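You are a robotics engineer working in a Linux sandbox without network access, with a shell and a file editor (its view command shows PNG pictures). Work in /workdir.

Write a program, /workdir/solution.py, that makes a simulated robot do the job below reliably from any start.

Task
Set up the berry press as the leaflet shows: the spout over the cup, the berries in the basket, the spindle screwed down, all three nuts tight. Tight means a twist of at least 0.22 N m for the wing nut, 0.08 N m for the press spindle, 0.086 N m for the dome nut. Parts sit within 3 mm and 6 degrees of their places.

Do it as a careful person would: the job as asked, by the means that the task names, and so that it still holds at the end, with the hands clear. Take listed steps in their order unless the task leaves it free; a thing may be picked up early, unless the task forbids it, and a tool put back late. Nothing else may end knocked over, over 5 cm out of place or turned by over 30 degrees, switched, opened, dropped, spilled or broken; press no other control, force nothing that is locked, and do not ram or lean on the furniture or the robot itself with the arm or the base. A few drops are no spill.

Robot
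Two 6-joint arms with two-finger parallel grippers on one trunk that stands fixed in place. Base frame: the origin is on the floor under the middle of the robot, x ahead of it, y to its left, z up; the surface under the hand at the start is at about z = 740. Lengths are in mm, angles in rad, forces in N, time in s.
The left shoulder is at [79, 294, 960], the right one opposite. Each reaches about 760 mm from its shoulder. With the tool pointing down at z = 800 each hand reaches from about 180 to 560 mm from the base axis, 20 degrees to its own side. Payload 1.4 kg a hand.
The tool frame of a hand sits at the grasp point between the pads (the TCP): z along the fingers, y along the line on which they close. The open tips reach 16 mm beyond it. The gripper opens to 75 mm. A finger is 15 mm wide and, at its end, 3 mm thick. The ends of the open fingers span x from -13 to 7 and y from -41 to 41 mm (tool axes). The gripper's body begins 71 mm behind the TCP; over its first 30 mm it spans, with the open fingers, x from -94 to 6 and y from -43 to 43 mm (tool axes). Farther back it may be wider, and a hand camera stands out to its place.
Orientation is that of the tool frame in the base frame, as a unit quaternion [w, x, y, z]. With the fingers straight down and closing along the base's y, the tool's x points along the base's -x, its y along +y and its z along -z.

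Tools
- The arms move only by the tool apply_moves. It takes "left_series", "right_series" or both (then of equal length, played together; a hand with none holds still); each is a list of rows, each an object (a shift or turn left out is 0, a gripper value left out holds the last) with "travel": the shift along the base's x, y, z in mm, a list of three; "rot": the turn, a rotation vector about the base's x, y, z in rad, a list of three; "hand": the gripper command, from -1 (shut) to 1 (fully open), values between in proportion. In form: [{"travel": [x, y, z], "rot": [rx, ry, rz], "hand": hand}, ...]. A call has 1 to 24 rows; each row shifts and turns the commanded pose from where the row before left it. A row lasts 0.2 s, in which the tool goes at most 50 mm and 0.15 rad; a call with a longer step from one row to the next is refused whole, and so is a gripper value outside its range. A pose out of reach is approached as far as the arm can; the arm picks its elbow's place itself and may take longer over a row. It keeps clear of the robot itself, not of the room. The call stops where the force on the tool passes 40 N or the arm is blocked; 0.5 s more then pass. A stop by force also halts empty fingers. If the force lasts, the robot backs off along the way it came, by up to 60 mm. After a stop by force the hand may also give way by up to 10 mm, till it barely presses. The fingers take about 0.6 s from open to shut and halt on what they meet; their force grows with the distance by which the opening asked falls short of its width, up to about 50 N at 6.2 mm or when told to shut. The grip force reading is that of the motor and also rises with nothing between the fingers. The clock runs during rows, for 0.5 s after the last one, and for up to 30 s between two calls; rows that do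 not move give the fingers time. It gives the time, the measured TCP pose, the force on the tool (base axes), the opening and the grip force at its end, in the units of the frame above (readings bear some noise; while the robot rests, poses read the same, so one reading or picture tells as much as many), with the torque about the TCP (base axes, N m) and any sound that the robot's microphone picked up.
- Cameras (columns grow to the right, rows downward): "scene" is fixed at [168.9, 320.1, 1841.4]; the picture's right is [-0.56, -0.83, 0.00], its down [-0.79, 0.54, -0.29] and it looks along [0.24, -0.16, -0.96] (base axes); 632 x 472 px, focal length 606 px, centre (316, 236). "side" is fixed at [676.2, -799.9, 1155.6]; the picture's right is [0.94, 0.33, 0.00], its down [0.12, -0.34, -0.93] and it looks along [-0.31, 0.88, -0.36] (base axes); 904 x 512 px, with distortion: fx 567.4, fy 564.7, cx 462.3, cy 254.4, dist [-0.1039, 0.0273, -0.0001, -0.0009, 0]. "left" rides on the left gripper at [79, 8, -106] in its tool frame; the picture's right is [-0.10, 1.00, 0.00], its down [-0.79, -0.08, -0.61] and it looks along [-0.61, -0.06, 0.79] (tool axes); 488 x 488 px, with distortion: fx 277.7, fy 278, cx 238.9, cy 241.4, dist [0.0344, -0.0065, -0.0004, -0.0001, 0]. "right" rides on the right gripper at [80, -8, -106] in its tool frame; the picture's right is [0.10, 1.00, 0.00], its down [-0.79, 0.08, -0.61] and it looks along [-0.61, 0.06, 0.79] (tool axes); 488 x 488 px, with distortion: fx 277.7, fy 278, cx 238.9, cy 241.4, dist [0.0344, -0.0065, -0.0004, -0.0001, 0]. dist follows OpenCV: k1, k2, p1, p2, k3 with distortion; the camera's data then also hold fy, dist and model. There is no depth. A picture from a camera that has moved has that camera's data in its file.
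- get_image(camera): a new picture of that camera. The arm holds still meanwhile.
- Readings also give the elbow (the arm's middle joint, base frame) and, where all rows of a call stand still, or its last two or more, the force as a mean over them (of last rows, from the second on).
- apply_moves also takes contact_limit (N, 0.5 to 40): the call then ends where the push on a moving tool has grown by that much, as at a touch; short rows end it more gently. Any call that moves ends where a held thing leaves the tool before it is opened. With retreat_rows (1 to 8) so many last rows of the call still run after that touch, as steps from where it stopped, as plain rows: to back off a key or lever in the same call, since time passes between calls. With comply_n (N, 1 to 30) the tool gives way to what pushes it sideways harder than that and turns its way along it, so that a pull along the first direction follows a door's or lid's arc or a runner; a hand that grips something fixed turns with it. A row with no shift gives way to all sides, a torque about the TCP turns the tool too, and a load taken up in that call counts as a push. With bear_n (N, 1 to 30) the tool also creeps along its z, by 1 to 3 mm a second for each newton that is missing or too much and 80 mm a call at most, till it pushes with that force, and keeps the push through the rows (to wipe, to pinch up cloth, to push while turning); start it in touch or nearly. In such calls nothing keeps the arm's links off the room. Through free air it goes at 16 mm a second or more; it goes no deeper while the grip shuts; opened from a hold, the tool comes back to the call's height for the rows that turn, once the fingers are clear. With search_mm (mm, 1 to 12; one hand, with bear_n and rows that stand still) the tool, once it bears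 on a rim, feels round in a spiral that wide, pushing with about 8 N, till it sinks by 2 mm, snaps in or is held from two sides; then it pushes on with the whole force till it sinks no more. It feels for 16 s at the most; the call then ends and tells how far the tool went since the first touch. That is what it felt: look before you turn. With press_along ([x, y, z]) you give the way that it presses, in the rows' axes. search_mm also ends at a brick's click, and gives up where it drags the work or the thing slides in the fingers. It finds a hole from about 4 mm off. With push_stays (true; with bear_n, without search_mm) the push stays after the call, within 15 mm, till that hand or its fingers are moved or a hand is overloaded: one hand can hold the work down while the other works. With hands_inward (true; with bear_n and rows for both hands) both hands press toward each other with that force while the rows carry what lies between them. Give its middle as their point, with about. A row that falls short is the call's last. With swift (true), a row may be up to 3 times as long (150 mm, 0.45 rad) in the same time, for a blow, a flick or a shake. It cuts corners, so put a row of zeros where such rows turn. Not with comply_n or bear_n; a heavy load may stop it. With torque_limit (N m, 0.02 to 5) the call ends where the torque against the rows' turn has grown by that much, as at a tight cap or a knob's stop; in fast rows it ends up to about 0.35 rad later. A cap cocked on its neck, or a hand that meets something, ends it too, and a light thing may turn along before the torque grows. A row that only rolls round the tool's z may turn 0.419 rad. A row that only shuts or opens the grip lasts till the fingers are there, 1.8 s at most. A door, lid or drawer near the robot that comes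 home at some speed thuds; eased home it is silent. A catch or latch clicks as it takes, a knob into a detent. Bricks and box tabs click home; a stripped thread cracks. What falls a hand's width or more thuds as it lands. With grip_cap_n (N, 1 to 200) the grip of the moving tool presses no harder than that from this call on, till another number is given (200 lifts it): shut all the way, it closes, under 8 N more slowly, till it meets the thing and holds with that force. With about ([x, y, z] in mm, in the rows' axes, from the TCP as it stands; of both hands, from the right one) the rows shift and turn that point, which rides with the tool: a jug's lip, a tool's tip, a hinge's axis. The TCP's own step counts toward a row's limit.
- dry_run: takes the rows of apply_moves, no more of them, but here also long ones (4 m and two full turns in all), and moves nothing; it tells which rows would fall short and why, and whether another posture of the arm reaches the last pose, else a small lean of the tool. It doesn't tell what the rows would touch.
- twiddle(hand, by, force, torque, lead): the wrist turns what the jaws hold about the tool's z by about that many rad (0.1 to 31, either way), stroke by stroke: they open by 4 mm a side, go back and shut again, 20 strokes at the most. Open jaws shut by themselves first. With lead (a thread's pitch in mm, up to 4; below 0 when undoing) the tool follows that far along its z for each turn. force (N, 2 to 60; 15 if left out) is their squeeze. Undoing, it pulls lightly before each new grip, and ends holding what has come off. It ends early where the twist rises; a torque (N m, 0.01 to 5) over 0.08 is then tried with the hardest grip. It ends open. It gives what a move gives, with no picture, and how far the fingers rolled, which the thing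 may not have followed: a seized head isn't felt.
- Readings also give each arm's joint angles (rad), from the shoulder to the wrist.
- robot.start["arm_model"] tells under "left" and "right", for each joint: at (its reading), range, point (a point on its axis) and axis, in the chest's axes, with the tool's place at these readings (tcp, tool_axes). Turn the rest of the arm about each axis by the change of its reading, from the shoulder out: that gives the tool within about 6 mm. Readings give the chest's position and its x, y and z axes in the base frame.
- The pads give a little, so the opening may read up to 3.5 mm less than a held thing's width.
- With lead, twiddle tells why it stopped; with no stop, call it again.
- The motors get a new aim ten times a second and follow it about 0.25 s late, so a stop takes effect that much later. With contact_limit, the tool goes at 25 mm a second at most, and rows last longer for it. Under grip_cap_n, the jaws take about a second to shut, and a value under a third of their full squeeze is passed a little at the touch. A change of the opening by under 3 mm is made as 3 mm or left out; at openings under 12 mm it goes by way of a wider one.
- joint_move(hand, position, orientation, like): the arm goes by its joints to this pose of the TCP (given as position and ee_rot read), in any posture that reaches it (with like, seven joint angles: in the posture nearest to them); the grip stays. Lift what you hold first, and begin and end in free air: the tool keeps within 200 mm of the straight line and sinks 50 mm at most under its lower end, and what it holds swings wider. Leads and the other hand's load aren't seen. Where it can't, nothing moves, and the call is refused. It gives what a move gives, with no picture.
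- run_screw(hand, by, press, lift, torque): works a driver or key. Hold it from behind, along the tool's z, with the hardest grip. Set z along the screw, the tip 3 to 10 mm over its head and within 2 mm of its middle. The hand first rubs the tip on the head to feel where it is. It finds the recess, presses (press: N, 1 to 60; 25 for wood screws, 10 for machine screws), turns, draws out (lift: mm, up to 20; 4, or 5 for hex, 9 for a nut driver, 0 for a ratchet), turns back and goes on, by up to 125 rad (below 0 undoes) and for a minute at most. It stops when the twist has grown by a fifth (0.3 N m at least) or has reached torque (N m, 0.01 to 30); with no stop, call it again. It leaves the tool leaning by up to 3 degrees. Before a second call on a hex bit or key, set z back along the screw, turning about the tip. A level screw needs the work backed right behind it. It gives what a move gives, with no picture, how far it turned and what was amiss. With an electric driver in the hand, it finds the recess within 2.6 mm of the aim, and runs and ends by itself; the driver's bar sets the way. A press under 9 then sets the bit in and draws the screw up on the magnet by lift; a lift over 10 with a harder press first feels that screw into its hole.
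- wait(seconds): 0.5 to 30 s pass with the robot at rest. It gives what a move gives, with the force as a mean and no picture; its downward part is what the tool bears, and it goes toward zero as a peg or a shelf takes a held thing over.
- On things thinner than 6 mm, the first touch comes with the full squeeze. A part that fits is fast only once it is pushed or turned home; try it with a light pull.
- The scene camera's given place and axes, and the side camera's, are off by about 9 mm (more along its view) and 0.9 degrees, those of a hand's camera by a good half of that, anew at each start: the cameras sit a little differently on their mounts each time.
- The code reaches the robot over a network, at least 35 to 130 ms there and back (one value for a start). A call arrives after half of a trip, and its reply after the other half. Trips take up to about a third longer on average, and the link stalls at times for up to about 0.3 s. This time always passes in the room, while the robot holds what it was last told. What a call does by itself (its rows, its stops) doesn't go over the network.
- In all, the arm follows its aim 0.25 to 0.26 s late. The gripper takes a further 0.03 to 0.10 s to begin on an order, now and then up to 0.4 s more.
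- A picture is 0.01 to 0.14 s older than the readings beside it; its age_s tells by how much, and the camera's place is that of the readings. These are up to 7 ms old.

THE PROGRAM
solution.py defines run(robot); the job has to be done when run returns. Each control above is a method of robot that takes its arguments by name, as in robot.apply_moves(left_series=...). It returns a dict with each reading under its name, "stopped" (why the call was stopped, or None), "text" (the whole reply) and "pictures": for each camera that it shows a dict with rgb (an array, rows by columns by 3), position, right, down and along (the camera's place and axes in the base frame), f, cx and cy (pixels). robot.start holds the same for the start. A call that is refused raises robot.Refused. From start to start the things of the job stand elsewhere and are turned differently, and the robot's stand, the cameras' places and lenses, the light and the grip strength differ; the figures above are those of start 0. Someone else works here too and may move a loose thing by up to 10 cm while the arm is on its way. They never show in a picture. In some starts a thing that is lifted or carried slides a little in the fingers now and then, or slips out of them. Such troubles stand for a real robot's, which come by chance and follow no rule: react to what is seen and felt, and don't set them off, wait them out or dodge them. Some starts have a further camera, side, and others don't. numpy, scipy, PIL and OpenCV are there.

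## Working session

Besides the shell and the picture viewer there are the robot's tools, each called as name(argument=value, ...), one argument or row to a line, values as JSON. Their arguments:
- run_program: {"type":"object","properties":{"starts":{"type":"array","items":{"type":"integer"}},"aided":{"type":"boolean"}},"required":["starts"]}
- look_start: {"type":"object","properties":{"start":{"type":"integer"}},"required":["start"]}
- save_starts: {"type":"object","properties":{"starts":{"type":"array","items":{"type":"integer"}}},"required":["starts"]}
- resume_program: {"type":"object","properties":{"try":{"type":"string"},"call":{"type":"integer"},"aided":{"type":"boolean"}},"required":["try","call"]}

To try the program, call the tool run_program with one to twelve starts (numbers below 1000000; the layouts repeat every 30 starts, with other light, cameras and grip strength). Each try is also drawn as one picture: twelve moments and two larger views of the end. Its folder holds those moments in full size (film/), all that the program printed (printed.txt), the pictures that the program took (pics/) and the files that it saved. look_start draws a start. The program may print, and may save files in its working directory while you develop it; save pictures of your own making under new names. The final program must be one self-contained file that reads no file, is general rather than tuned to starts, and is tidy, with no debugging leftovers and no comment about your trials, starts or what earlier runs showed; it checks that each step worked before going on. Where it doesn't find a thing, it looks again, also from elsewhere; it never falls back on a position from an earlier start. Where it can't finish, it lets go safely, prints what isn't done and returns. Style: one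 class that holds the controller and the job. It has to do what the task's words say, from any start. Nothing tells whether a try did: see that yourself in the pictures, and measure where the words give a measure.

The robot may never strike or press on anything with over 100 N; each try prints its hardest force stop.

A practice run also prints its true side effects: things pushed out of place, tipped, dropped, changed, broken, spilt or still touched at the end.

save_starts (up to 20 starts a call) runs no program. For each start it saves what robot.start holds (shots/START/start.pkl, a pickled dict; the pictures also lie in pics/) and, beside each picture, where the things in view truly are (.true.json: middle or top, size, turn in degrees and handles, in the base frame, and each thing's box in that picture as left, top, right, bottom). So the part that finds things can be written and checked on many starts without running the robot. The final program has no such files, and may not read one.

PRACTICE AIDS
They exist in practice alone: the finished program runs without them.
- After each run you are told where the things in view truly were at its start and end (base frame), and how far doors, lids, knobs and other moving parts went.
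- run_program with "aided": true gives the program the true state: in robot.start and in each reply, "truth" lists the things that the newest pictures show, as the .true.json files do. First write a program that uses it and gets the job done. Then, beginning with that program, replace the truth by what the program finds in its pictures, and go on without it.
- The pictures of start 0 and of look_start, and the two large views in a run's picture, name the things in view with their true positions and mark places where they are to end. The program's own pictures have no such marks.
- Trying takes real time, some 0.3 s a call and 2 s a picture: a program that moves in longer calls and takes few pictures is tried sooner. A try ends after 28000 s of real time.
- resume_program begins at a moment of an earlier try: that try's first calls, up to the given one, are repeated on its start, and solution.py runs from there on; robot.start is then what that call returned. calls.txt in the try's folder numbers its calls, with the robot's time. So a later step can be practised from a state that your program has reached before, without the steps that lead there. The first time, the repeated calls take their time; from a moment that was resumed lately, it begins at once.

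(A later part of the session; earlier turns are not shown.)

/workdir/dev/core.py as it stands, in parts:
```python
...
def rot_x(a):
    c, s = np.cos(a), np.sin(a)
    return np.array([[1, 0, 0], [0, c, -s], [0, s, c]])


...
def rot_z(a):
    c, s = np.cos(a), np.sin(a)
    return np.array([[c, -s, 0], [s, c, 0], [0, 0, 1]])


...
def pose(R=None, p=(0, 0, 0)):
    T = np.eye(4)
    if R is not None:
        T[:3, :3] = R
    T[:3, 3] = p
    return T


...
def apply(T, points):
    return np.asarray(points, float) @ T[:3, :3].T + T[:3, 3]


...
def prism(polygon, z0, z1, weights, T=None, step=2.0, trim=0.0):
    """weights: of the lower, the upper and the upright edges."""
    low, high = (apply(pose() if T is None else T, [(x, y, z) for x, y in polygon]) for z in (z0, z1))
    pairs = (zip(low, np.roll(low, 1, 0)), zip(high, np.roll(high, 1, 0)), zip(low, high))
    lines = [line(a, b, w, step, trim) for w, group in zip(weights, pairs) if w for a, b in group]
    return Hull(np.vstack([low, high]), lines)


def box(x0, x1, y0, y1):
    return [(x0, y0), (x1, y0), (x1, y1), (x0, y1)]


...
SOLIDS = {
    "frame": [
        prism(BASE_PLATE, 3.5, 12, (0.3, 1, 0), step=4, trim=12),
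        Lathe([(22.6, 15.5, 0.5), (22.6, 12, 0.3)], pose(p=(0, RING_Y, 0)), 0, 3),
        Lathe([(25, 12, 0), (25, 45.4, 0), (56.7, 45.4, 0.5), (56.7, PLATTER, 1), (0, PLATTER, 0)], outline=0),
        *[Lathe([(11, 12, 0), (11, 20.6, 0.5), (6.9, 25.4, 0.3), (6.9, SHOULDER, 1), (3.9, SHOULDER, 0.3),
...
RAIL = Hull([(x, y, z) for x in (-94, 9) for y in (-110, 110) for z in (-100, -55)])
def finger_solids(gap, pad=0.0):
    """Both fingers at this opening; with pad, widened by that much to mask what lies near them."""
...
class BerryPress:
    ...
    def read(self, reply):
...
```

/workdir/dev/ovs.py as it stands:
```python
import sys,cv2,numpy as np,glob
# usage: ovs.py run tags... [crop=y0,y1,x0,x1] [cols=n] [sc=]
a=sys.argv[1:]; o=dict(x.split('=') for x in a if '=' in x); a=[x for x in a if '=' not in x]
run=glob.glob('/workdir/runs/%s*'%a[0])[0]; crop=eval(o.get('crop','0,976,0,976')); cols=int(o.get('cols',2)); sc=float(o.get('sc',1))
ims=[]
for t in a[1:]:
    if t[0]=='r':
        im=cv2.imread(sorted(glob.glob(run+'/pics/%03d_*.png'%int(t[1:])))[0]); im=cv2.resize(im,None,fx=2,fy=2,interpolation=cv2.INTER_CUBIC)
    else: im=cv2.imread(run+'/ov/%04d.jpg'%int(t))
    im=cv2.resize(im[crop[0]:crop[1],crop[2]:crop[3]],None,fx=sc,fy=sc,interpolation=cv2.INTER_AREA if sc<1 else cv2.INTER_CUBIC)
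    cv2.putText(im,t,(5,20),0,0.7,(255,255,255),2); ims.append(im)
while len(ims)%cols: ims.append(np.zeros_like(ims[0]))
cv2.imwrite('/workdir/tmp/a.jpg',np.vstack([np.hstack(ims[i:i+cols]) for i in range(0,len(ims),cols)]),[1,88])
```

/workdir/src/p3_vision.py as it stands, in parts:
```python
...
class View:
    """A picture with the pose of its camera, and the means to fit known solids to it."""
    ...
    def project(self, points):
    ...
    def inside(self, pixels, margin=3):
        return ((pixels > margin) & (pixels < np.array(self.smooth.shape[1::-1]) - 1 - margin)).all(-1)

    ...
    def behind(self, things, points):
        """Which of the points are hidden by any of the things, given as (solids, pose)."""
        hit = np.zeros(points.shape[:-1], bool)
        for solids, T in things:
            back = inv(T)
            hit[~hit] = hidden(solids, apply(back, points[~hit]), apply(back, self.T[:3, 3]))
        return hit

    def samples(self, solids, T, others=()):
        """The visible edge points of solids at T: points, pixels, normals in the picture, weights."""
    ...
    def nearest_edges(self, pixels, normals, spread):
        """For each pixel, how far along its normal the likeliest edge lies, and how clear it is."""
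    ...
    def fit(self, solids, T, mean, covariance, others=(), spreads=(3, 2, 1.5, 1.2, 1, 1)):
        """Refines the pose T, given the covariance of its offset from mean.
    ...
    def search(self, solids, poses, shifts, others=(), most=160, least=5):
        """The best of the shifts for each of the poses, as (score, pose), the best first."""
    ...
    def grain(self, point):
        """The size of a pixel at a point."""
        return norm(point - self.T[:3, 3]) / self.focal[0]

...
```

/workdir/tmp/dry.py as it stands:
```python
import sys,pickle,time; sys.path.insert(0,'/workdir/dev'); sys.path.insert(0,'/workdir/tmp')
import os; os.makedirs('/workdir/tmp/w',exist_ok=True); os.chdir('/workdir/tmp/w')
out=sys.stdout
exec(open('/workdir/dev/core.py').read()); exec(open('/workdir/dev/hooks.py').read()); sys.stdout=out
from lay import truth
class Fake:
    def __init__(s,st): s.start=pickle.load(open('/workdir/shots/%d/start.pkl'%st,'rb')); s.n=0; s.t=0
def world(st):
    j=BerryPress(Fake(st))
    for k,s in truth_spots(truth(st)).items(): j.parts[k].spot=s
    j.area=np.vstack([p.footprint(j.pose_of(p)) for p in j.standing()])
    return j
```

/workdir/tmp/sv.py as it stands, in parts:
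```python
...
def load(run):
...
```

```bash
cd /workdir && grep -l "held thing left" runs/*/out.txt; f=$(grep -l "held thing left" runs/*/out.txt | head -1); grep -B14 -A10 "held thing left" $f | cut -c1-220; echo; grep -n "see 010[0-9]\|SEAT pan\|PLAN pan" -A0 runs/040_start12/out.txt; sed -n '/PLAN pan/,/SEAT pan/p' runs/040_start12/out.txt | cut -c1-200
```

```text
runs/022_start3/out.txt
turn 0 pos [-0.83  0.23  6.27] yaw 137.4 F [4.1 6.4 4.1] M [-0.43, 0.37, 0.07] gap 39.0 lag6 0.010 530.5
turn 1 pos [-2.04  1.18  5.96] yaw 127.5 F [1.8 4.1 2.3] M [-0.3, 0.34, 0.07] gap 39.0 lag6 0.007 531.5
turn 2 pos [-0.38  0.49  6.15] yaw 117.3 F [3.8 6.7 3.8] M [-0.32, 0.42, 0.09] gap 39.0 lag6 0.007 532.6
turn 3 pos [-0.56  0.73  6.02] yaw 107.5 F [1.4 2.7 1.5] M [0.11, -0.24, 0.09] gap 39.0 lag6 0.011 533.6
turn 4 pos [-1.09  1.26  6.01] yaw 97.7 F [3.  4.4 2.8] M [0.06, -0.1, 0.11] gap 39.0 lag6 0.014 534.5
turn 5 pos [0.5  0.75 5.71] yaw 87.5 F [3.1 3.8 2.7] M [-0.09, 0.17, 0.08] gap 39.0 lag6 0.013 535.5
turn 6 pos [-0.95  1.59  5.91] yaw 77.8 F [2.3 4.  1.6] M [-0.05, -0.1, 0.08] gap 39.0 lag6 0.014 536.4
turn 7 pos [0.99 0.56 5.89] yaw 67.4 F [1.1 3.8 1.5] M [-0.14, -0.14, 0.09] gap 39.0 lag6 0.012 537.4
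turn 8 pos [-0.67  1.46  5.29] yaw 57.8 F [-1.2 -2.9  1.3] M [-0.01, -0.07, 0.15] gap 39.0 lag6 0.015 538.6
turn 9 pos [1.02 0.6  5.09] yaw 48.9 F [-3.1 -5.1 -0.6] M [0.06, -0.08, 0.36] gap 39.0 lag6 0.037 539.5
turn 10 pos [-0.23  1.12  5.27] yaw 40.3 F [-0.9 -4.1 -0.1] M [0.0, 0.02, 0.56] gap 39.0 lag6 0.058 540.5
turn 11 pos [1.53 0.22 5.17] yaw 31.2 F [-0.3 -3.4  0.6] M [0.02, 0.03, 0.77] gap 39.0 lag6 0.080 541.5
turn 12 pos [1.63 0.9  4.84] yaw 22.7 F [-0.3 -5.3  0.7] M [0.06, 0.04, 0.89] gap 39.0 lag6 0.103 542.4
turn 13 pos [4.62 0.12 5.06] yaw 9.5 F [-1.3 -3.6  0.1] M [-0.01, -0.02, 0.35] gap 38.2 lag6 0.052 543.4
   !! call 392 apply_moves stopped: stopped in row 2 (right hand): the held thing left the tool; the commanded pose is now the measured one
turn 14 pos [ 5.85 -4.46  3.85] yaw -2.9 F [-0.4 -0.8  1.1] M [0.46, -0.02, -0.02] gap 25.5 lag6 0.000 544.8
turn 15 pos [ 2.94 -3.61  3.55] yaw -14.5 F [-2.2 -7.3 -0.2] M [0.55, -0.06, -0.32] gap 23.0 lag6 -0.015 545.7
turn 16 pos [ 0.84 -1.09  3.4 ] yaw -24.3 F [-0.9 -3.6  1. ] M [-0.05, 0.09, -0.11] gap 15.8 lag6 -0.016 546.7
turn 17 pos [ 0.3  -1.19  3.57] yaw -29.6 F [ 1.6 -2.   0.5] M [-0.14, 0.19, 0.48] gap 15.8 lag6 0.064 547.6
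   see 0397 frame share 0.66 chi 2.3 [-1.01  1.45  0.62  0.27  0.06  0.25]
   TRUE {'name': 'wing nut', 'centre': [270.0, 77.0, 918.0], 'yaw': 130.0, 'tilt': 0, 'foot_top_z': [908.0, 929.0]}
   TRUE {'name': 'wing nut', 'centre': [252.0, -229.0, 750.0], 'yaw': -120.0, 'tilt': 0, 'foot_top_z': [740.0, 761.0]}

64:PLAN pan left last lean 35 [ 0.46  1.06  0.96  0.66  1.32 -0.36] 131.4
--
68:PLAN pan left last lean 35 [ 0.46  1.06  0.96  0.66  1.32 -0.36] 147.6
--
74:   see 0103 frame share 0.15 chi 3.0 [ 2.45  1.27  1.66 -0.01 -0.33  0.17] 
75:   see 0103 pan share 0.32 chi 0.0 [-2.3   1.76 -1.61  1.23  0.4   0.67] ERR [5.11 3.71 2.44] tilt 2
--
77:   see 0105 frame share 0.24 chi 3.0 [ 2.81  1.04  1.67  0.01 -0.44  0.18] 
78:   see 0105 pan share 0.34 chi 0.0 [-1.71  1.51 -2.09  0.37 -0.32  0.58] ERR [5.03 5.32 1.44] tilt 1
--
81:   see 0108 frame share 0.35 chi 3.6 [ 2.42  1.57  1.48  0.01 -0.23  0.24] 
82:   see 0108 pan share 0.35 chi 0.0 [-1.69  1.46 -2.23  0.5  -0.14  0.63] ERR [ 2.75  0.71 -0.98] tilt 2
--
95:   SEAT pan [ 0.54  0.75  0.3   0.1   0.   -1.11]
PLAN pan left last lean 35 [ 0.46  1.06  0.96  0.66  1.32 -0.36] 131.4
   see 0084 pan share 0.32 chi 7.0 [25.86 -6.71  0.33  0.03 -0.19 -4.19] 
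TROUBLE the pan is not where it was call 84
   MOVED pan [580.99 273.24  -2.08]
PLAN pan left last lean 35 [ 0.46  1.06  0.96  0.66  1.32 -0.36] 147.6
   see 0095 pan share 0.37 chi 6.6 [ 22.08 -11.53   1.33  -0.01  -0.42  -3.17] 
   see 0097 pan share 0.47 chi 1.2 [ 5.89 -2.24 -0.42 -0.25  0.09  0.6 ] 
   land [1.94 0.55 1.4 ]
   at grasp [-1.94 -0.55 -1.4  -0.23  0.36  0.04]
   gap 4.0 [-1.1   0.24 -1.2  -0.1   0.12  0.04] [0.5 0.8 0.5]
   see 0103 frame share 0.15 chi 3.0 [ 2.45  1.27  1.66 -0.01 -0.33  0.17] 
   see 0103 pan share 0.32 chi 0.0 [-2.3   1.76 -1.61  1.23  0.4   0.67] ERR [5.11 3.71 2.44] tilt 2
   line up [ 5.6   2.7   4.27  0.04 -0.9  -0.09]
   see 0105 frame share 0.24 chi 3.0 [ 2.81  1.04  1.67  0.01 -0.44  0.18] 
   see 0105 pan share 0.34 chi 0.0 [-1.71  1.51 -2.09  0.37 -0.32  0.58] ERR [5.03 5.32 1.44] tilt 1
   line up [ 2.81 -0.7   2.34 -0.31  0.07 -0.68]
   work in 0 0 [-0.84 -0.95  5.91] [-2.17 -1.98  5.59 -0.39  0.47  0.04] entry 6.3 [-7.9  2.4  1.5]
   see 0108 frame share 0.35 chi 3.6 [ 2.42  1.57  1.48  0.01 -0.23  0.24] 
   see 0108 pan share 0.35 chi 0.0 [-1.69  1.46 -2.23  0.5  -0.14  0.63] ERR [ 2.75  0.71 -0.98] tilt 2
   seen [-4.25 -3.5   4.22 -0.28  0.88 -0.15]
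   work in 0 0 [-1.03 -0.46  6.46] [-3.63 -1.27  6.2  -0.44  0.47  0.14] entry 6.3 [-3.   0.7  3.4]
   see 0113 frame share 0.40 chi 4.0 [ 2.25  2.13  0.82  0.1  -0.2   0.22] 
   see 0113 pan share 0.32 chi 0.0 [-2.37  1.83 -1.74  1.34  0.64  0.13] ERR [1.12 2.16 0.18] tilt 2
   seen [-3.29 -2.56  4.62 -0.57  0.54  0.12]
   work in 0 0 [-0.53 -0.73  6.07] [ 0.7  -0.7   1.1   0.16  0.04  0.11] entry 6.3 [-7.1  3.4 -0.2]
   sink 0.805064121125838 [-3.1  1.8  2.3]
   see 0120 frame share 0.56 chi 6.6 [ 2.72  0.15 -0.09  0.16 -0.44  0.04] 
   see 0120 pan share 0.44 chi 0.0 [-1.85  1.18 -2.02  0.92  0.35  0.4 ] ERR [ 0.28  0.49 -0.18] tilt 1
   seen [ 1.36 -1.27  0.53  0.48  0.55 -0.07]
   see 0123 frame share 0.71 chi 7.8 [ 3.86 -0.12  0.79  0.06 -0.46  0.08] 
   see 0123 pan share 0.51 chi 0.0 [ 0.67 -0.63  0.31  0.04  0.09 -0.85] ERR [-0.27  1.28  0.63] tilt 0
   SEAT pan [ 0.54  0.75  0.3   0.1   0.   -1.11]
```

```bash
cd /workdir && python3 dev/ovs.py 040_start12 95 97 103 123 sc=0.7 && tail -30 runs/040_start12/out.txt | cut -c1-200; ls runs/040_start12
```

```text
   see 0136 frame share 0.73 chi 10.7 [ 2.79  3.13 -0.83  0.3  -0.09  0.48] 
   see 0136 pan share 0.49 chi 0.0 [ 0.24 -0.19  0.17  0.    0.1  -0.03] 
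   see 0136 disc share 0.70 chi 0.0 [-0.71  0.17 -0.58 -0.1  -0.47 -0.  ] ERR [ 1.13 -1.06  0.19] tilt 1
   line up [ 0.96  3.09 -5.38  0.97  0.94  0.55]
   work in 0 0 [ 0.75 -1.61  4.5 ] [-1.45 -2.63 -0.13 -0.07 -0.28 -0.29] entry 6.8 [-6.6  3.5  2.3]
   see 0139 frame share 0.71 chi 9.7 [ 1.95  0.56 -1.13  0.35 -0.06  0.21] 
   see 0139 pan share 0.51 chi 0.0 [-1.35 -0.05  0.14  0.04  0.05 -0.04] 
   see 0139 disc share 0.60 chi 0.0 [-0.96  0.18 -0.35  0.04 -0.57  0.  ] ERR [ 0.56 -1.18  0.38] tilt 0
   seen [ 0.05 -0.29  0.46 -0.05 -0.38 -0.06]
   see 0142 frame share 0.73 chi 17.1 [ 4.51 -0.75  0.85  0.13 -0.31  0.24] 
   see 0142 disc share 0.76 chi 0.0 [ 1.03 -0.56 -0.56  0.14 -0.04  0.  ] ERR [ 1.46 -1.44 -0.66] tilt 0
   SEAT disc [ 0.43  1.1  -0.57  0.14  0.    0.  ]
CHECKPOINT disc_done call 142 t 227.5
PLAN basket left last lean 35 [0.44 1.16 0.63 0.84 1.61 0.06] 227.5
   see 0146 basket share 0.33 chi 7.7 [ 23.8  -15.23   0.81   0.09  -0.08   0.08] 
TROUBLE the basket is not where it was call 146
   MOVED basket [592.   511.     2.36]
PLAN basket left last lean 35 [0.44 1.16 0.63 0.84 1.61 0.06] 247.0
   see 0157 basket share 0.24 chi 7.3 [ 23.33 -13.63   1.28  -0.02  -0.21  -0.36] 
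TROUBLE the basket is not where it was call 157
   MOVED basket [592.   511.     2.36]
PLAN basket left last lean 35 [0.44 1.16 0.63 0.84 1.61 0.06] 263.2
   see 0168 basket share 0.24 chi 7.4 [ 22.75 -13.61   1.6    0.05  -0.28  -0.21] 
TROUBLE the basket is not where it was call 168
   MOVED basket [592.   511.     2.36]
PLAN basket left last lean 35 [0.44 1.16 0.63 0.84 1.61 0.06] 279.4
   see 0179 basket share 0.23 chi 7.5 [ 24.75 -13.66   0.34  -0.01  -0.06  -0.17] 
TROUBLE the basket is not where it was call 179
   MOVED basket [592.   511.     2.36]
GAVE UP basket
calls.txt
ck
film
film.png
fits
out.txt
ov
pics
printed.txt
solution.py
```

View /workdir/tmp/a.jpg

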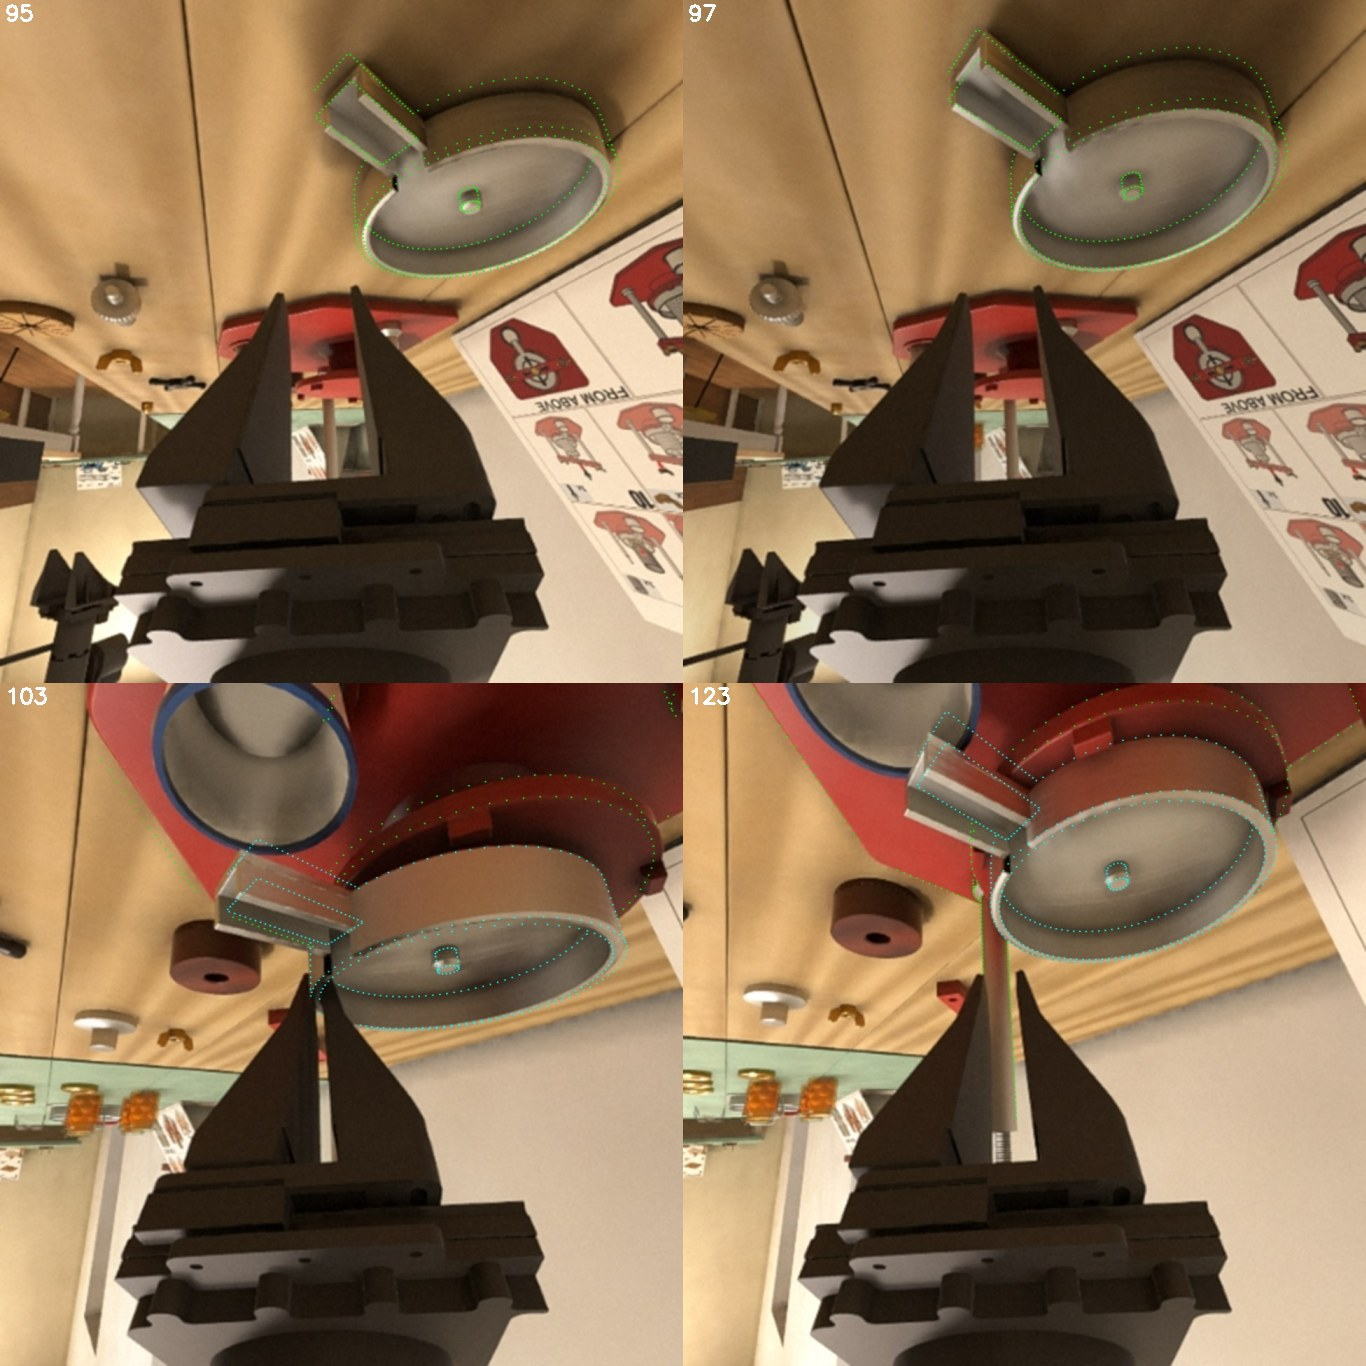

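```bash
cd /workdir && cat > tmp/t20.py <<'E'
exec(open('/workdir/tmp/dry.py').read())
import glob, json
def fitviews(kind, runs='0[1-4]*'):
    out=[]
    for f in sorted(glob.glob('/workdir/runs/%s/fits/*.pkl'%runs)):
        recs=[]
        with open(f,'rb') as fh:
            while True:
                try: recs.append(pickle.load(fh))
                except EOFError: break
        for r in recs:
            if r['part'].split()[0]!=kind: continue
            run=f.split('/fits/')[0]; n=int(f[-8:-4])
            pics=glob.glob(run+'/pics/%03d_*.png'%n)
            pics=[p for p in pics if 'left' in p[-12:] or 'right' in p[-12:]]
            if len(pics)!=1: continue
            d=json.load(open(pics[0][:-4]+'.json')); d['rgb']=cv2.imread(pics[0])[:,:,::-1].copy()
            arm='left' if 'left' in pics[0][-12:] else 'right'
            tool=[t for t in r['tools'] if t[0]==arm][0]
            r.update(run=run.split('/')[-1],n=n,pic=d,arm=arm,tool=tool[1],gap=tool[2],load=tool[3]); out.append(r)
    return out
def view_of(r):
    v=View(r['pic'],r['cam']); v.blockers.append((finger_solids(r['gap'],1.2)+[RAIL],r['tool'])); return v
E
cat > tmp/t21.py <<'E'
exec(open('/workdir/tmp/t20.py').read())
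R=fitviews('pan'); print(len(R)); print(list(R[0]['pic']))
ims=[]
for r in R:
    v=view_of(r); c=v.project(apply(r['T'],(0,-66,8))); 
    if not v.inside(c,40) or v.behind(v.blockers,apply(r['T'],[(0,-75,12)]))[0]: continue
    g=v.grain(apply(r['T'],(0,-66,8)))
    ims.append((g,r['run'],r['n'],cv2.resize(cv2.getRectSubPix(v.rgb[:,:,::-1].copy(),(int(50/g),)*2,tuple(map(float,c))),(330,330),interpolation=cv2.INTER_CUBIC)))
ims.sort(key=lambda i:i[0]); seen={}; out=[]
for g,run,n,im in ims:
    seen[run]=seen.get(run,0)+1
    if seen[run]<=2: cv2.putText(im,'%s %d'%(run,n),(5,15),0,0.5,(255,255,255),1); out.append(im)
out=out[:12]
cv2.imwrite('/workdir/tmp/a.jpg',np.vstack([np.hstack(out[i:i+4]) for i in range(0,len(out)//4*4,4)]))
E
python3 tmp/t21.py
```

```text
17
['position', 'right', 'down', 'along', 'f', 'cx', 'cy', 'fy', 'dist', 'model', 'age_s', 'rgb']
```

View /workdir/tmp/a.jpg

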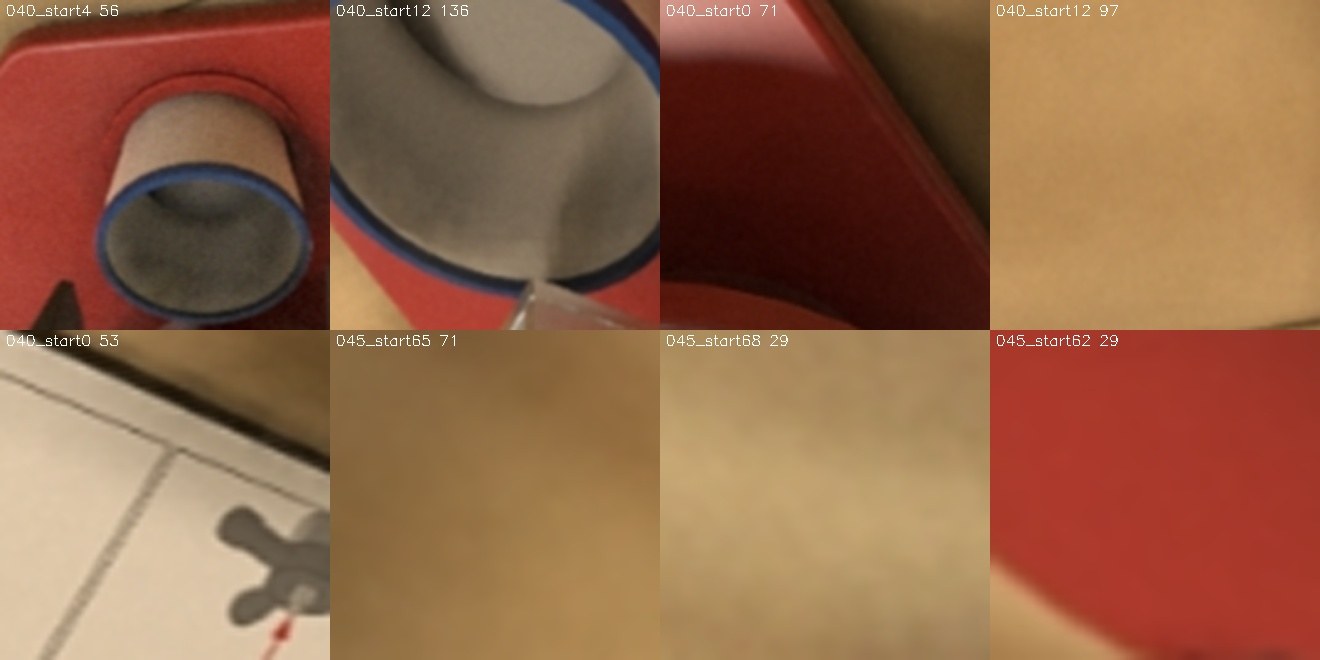

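```bash
cd /workdir && ls runs/040_start12/pics | head -30 | tr '\n' ' '; echo; ls runs/040_start12/pics | wc -l; ls runs/040_start12/fits | tr '\n' ' '; echo; head -30 runs/040_start12/calls.txt | cut -c1-100; cat tmp/where.py
```

```text
000_left.json 000_left.png 000_right.json 000_right.png 000_scene.json 000_scene.png 000_side.json 000_side.png 004_scene.json 004_scene.png 005_left.json 005_left.png 006_right.json 006_right.png 008_left.json 008_left.png 011_right.json 011_right.png 015_left.json 015_left.png 018_left.json 018_left.png 021_left.json 021_left.png 025_right.json 025_right.png 028_right.json 028_right.png 031_right.json 031_right.png 
104
0013.pkl 0015.pkl 0018.pkl 0021.pkl 0023.pkl 0026.pkl 0029.pkl 0031.pkl 0037.pkl 0039.pkl 0041.pkl 0044.pkl 0049.pkl 0054.pkl 0059.pkl 0064.pkl 0069.pkl 0074.pkl 0079.pkl 0082.pkl 0084.pkl 0095.pkl 0097.pkl 0103.pkl 0105.pkl 0108.pkl 0113.pkl 0120.pkl 0123.pkl 0126.pkl 0128.pkl 0136.pkl 0139.pkl 0142.pkl 0146.pkl 0157.pkl 0168.pkl 0179.pkl 
1 3.2 s apply_moves
2 7.0 s apply_moves
3 7.0 s get_image
4 7.1 s get_image
5 7.2 s get_image
6 8.5 s apply_moves
7 8.6 s get_image
8 9.7 s apply_moves
9 11.2 s apply_moves
10 11.2 s get_image
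11 12.4 s apply_moves
12 16.4 s apply_moves
13 16.5 s get_image
14 19.9 s apply_moves
15 20.0 s get_image
16 22.9 s apply_moves
17 23.6 s joint_move
18 23.7 s get_image
19 27.6 s apply_moves
20 31.8 s apply_moves
21 31.8 s get_image
22 34.9 s apply_moves
23 34.9 s get_image
24 37.6 s apply_moves
25 38.4 s joint_move
26 38.5 s get_image
27 42.9 s apply_moves
28 47.3 s apply_moves
29 47.3 s get_image
30 48.8 s apply_moves
# where.py RUNDIR x y z [r_mm]: crops of all pictures round a point
import sys,glob,json,cv2,numpy as np
run=glob.glob('/workdir/runs/'+sys.argv[1]+'*')[0]; p=np.array(list(map(float,sys.argv[2:5]))); R=float(sys.argv[5]) if len(sys.argv)>5 else 100; ims=[]
for f in sorted(glob.glob(run+'/pics/*.png')):
    c=json.load(open(f[:-3]+'json')); l=np.array([c['right'],c['down'],c['along']])@(p-c['position'])
    if l[2]<20: continue
    u=l[:2]/l[2]*c['f']+(c['cx'],c['cy']); im=cv2.imread(f)
    if not (0<u[0]<im.shape[1] and 0<u[1]<im.shape[0]): continue
    r=int(R*c['f']/l[2]); im=cv2.resize(cv2.getRectSubPix(im,(2*r,2*r),tuple(map(float,u))),(250,250),interpolation=cv2.INTER_CUBIC)
    if 'left' in f or 'right' in f: im=im[::-1,::-1].copy()
    cv2.putText(im,f.split('/')[-1][:-4],(3,14),0,.5,(255,255,255),1); ims.append(im)
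ims=ims[-int(sys.argv[6]):] if len(sys.argv)>6 else ims[:24]
while len(ims)%6: ims.append(ims[0]*0)
cv2.imwrite('/workdir/tmp/a.jpg',np.vstack([np.hstack(ims[i:i+6]) for i in range(0,len(ims),6)]))
```

```bash
cd /workdir && cat > tmp/t20.py <<'E'
exec(open('/workdir/tmp/dry.py').read())
import glob, json
def picmap(run):
    calls=[int(l.split()[0]) for l in open(run+'/calls.txt') if 'get_image' in l]
    pics=sorted([p for p in glob.glob(run+'/pics/*.png') if not p.split('/')[-1].startswith('000_')],key=lambda p:int(p.split('/')[-1].split('_')[0]))
    return dict(zip(calls,pics)) if len(calls)==len(pics) else dict(zip(calls[::-1],pics[::-1]))
def fitviews(kind, runs='0[1-9]*'):
    out=[]
    for run in sorted(glob.glob('/workdir/runs/%s'%runs)):
      if not os.path.exists(run+'/calls.txt'): continue
      pm=picmap(run)
      for f in sorted(glob.glob(run+'/fits/*.pkl')):
        recs=[]
        with open(f,'rb') as fh:
            while True:
                try: recs.append(pickle.load(fh))
                except EOFError: break
        for r in recs:
            if kind and r['part'].split()[0]!=kind: continue
            n=int(f[-8:-4]); p=pm.get(n)
            if not p or not ('left' in p[-12:] or 'right' in p[-12:]): continue
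            arm='left' if 'left' in p[-12:] else 'right'
            tool=[t for t in r['tools'] if t[0]==arm][0]
            r.update(run=run.split('/')[-1],n=n,file=p,arm=arm,tool=tool[1],gap=tool[2],load=tool[3]); out.append(r)
    return out
def view_of(r):
    d=json.load(open(r['file'][:-4]+'.json')); d['rgb']=cv2.imread(r['file'])[:,:,::-1].copy()
    v=View(d,r['cam']); v.blockers.append((finger_solids(r['gap'],1.2)+[RAIL],r['tool'])); return v
E
sed -i "s/; print(list(R\[0\]\['pic'\]))//" tmp/t21.py; python3 tmp/t21.py
```

```text
81
```

View /workdir/tmp/a.jpg

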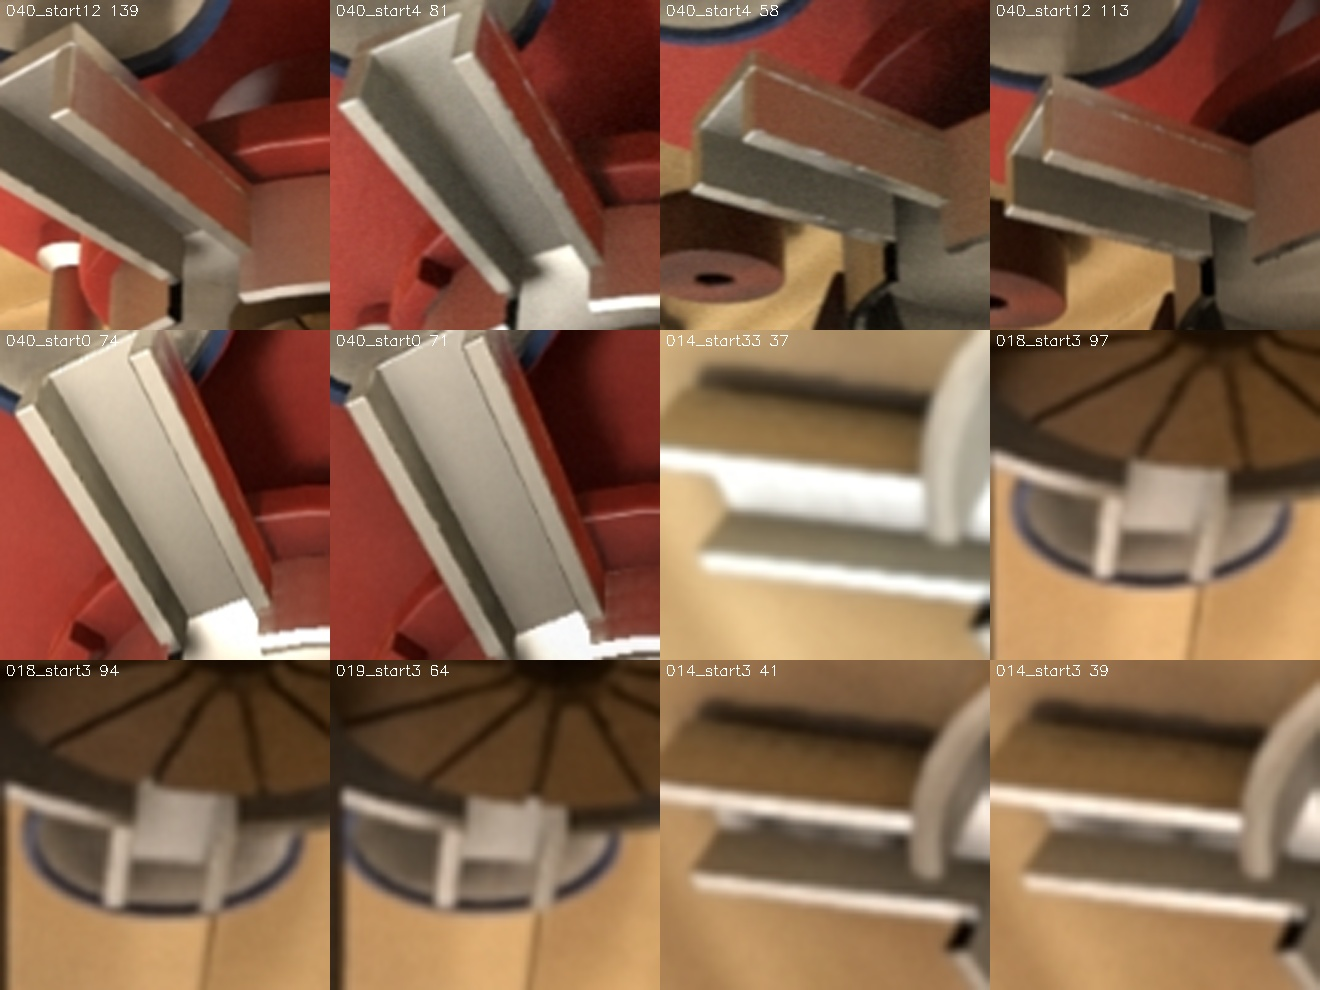

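```bash
cd /workdir && cat > tmp/t22.py <<'E'
exec(open('/workdir/tmp/t20.py').read())
R=fitviews('pan'); V=[]; seen={}
for r in R:
    v=view_of(r); p=apply(r['T'],[(0,-66,8),(0,-80,12)])
    if not v.inside(v.project(p),15).all() or v.behind(v.blockers,p).any(): continue
    seen[r['run']]=seen.get(r['run'],0)+1
    if seen[r['run']]<=5 and v.grain(p[0])<0.9:
        v.others=[(SOLIDS[k.split()[0]],T) for k,T in r['others'].items() if T is not None and k.split()[0] in('disc','basket') and norm(T[:3,3]-r['T'][:3,3])<60]
        V.append((v,r['T']))
print(len(V))
bowl=SOLIDS['pan'][:1]
def spout(w,t,z0,z1,z2,y1,s):
    T=pose(rot_x(s),(0,-50,0))
    return [prism(box(-w,w,y1+50,0),z0,z1,(0.5,0.3,0),T,step=1.5)]+[prism(box(a,a+t,y1+50,0),z1,z2,(0,1,0.5),T,step=1.5) for a in(-w,w-t)]
cov=np.diag([2,2,2,.02,.02,.05])**2
def score(x,upd=False):
    S=bowl+spout(*x); tot=0
    for i,(v,T) in enumerate(V):
        if upd:
            f=v.search(S[1:],[T@pose(rot_z(a)) for a in np.arange(-.2,.2,.01)],np.zeros((1,3)),v.others+[(bowl,T)],least=20)
            T=v.fit(S,f[0][1],T,cov,v.others)[0]; V[i]=v,T
        pts,px,n,w=v.samples(S[1:],T,v.others+[(bowl,T)])
        d,c=v.nearest_edges(px,n,1.2); g=v.grain(T[:3,3])
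        tot+=(w*c*np.exp(-.5*(d/.7)**2)).sum()/w.sum()
    return tot/len(V)
for x0 in ([7.7,2,2,4,14,-82,0],[7.7,2,2,4,12,-82,0],[7,2,2,4,13,-82,0.05]):
  x=np.array(x0,float); st=np.array([.3,.2,.4,.4,.4,.4,.015])
  for it in range(5):
    best=score(x,True)
    for k in range(7):
        for m in(-3,-1,1,3,-.4,.4):
            y=x.copy(); y[k]+=m*st[k]; s=score(y)
            if s>best: best,xb=s,y; x=y
    print(it,x,best,flush=True)
ims=[]
for v,T in V[::max(1,len(V)//12)][:12]:
    S=bowl+spout(*x); c=v.project(apply(T,(0,-66,8))); g=v.grain(apply(T,(0,-66,8))); n=int(55/g); sc=330/n
    im=cv2.resize(cv2.getRectSubPix(v.rgb[:,:,::-1].copy(),(n,n),tuple(map(float,c))),(330,330),interpolation=cv2.INTER_CUBIC)
    for p in v.samples(S,T,v.others)[1]:
        q=(p-c)*sc+164.5; cv2.circle(im,(int(q[0]),int(q[1])),1,(0,255,0),-1)
    ims.append(im)
cv2.imwrite('/workdir/tmp/a.jpg',np.vstack([np.hstack(ims[i:i+4]) for i in range(0,len(ims)//4*4,4)]))
E
time python3 tmp/t22.py
```

```text
24
0 [  7.7    2.     2.     4.24  13.84 -81.44   0.  ] 0.38203562429605203
1 [  7.7    2.     1.84   4.08  13.84 -81.44  -0.01] 0.3867873363723602
2 [  7.88   2.12   1.84   4.08  13.84 -81.44  -0.01] 0.40358639481906816
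3 [  8.3    2.4    2.08   4.24  13.84 -81.44  -0.01] 0.5071316114561725
4 [  8.48   2.6    2.24   4.24  13.84 -81.44  -0.01] 0.5662581229115204
0 [  7.58   2.72   2.24   4.    11.84 -82.     0.  ] 0.39809962271799365
1 [  7.58   2.84   2.24   3.6   11.84 -81.84   0.  ] 0.4755695896553164
2 [  7.58   2.92   2.24   3.6   11.84 -81.84   0.  ] 0.48339914254107147
3 [  7.58   2.92   2.24   3.6   11.84 -81.84   0.  ] 0.4863937245100238
4 [  7.58   2.92   2.24   3.6   11.84 -81.84   0.  ] 0.4890862556928985
0 [  7.42   2.28   0.64   2.24  13.   -80.8    0.04] 0.39052858784720906
1 [  7.54   2.56   0.8    0.88  13.   -80.96   0.04] 0.4406458208322277
2 [  7.54   2.68   0.8    0.72  13.   -80.96   0.04] 0.443330120208125
3 [  7.54   2.68   0.8    0.72  13.   -80.96   0.04] 0.4440349905515031
4 [  7.54   2.68   0.8    0.88  13.   -80.96   0.04] 0.4425070386834073
real	0m47.480s
user	0m47.014s
sys	0m0.638s
```

View /workdir/tmp/a.jpg

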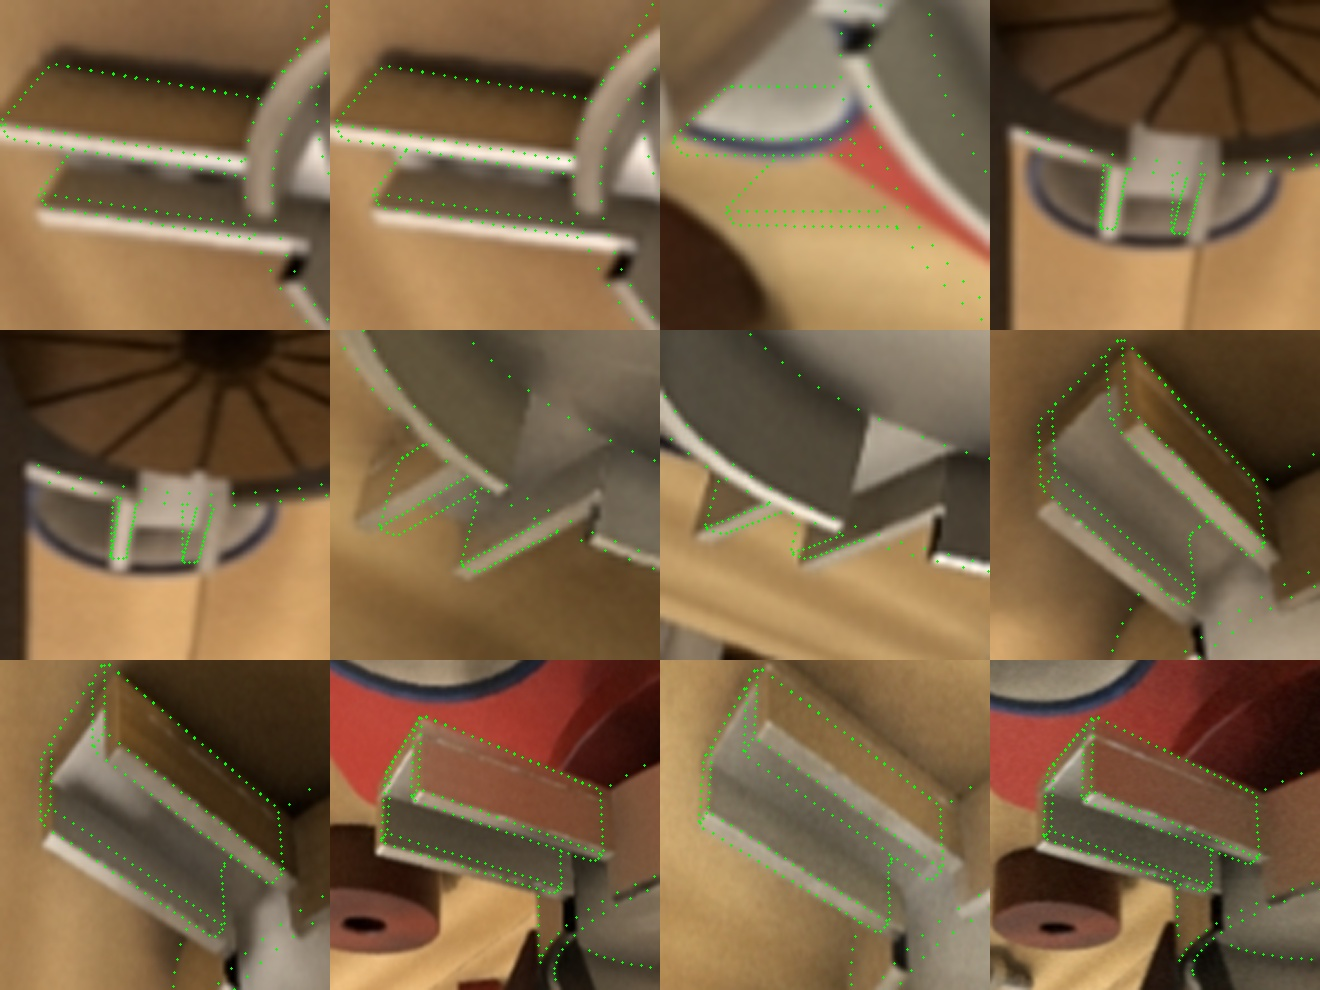

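```bash
cd /workdir && sed -i 's/for x0 in (.*$/for x0 in ([10,3,2,4,14,-82,0],[9.5,2.5,1.5,4,13,-82,0],[9,2.5,2,4.2,14,-81.5,0]):/' tmp/t22.py && python3 tmp/t22.py | awk 'NR%5==0'
```

```text
3 [ 10.12   2.72   2.56   2.8   14.16 -80.56   0.  ] 0.5107105194077187
3 [  9.2    3.14   1.26   3.44  12.6  -82.     0.  ] 0.6456726650497576
3 [  8.82   2.78   2.32   4.36  13.84 -81.5    0.  ] 0.6200944766747182
```

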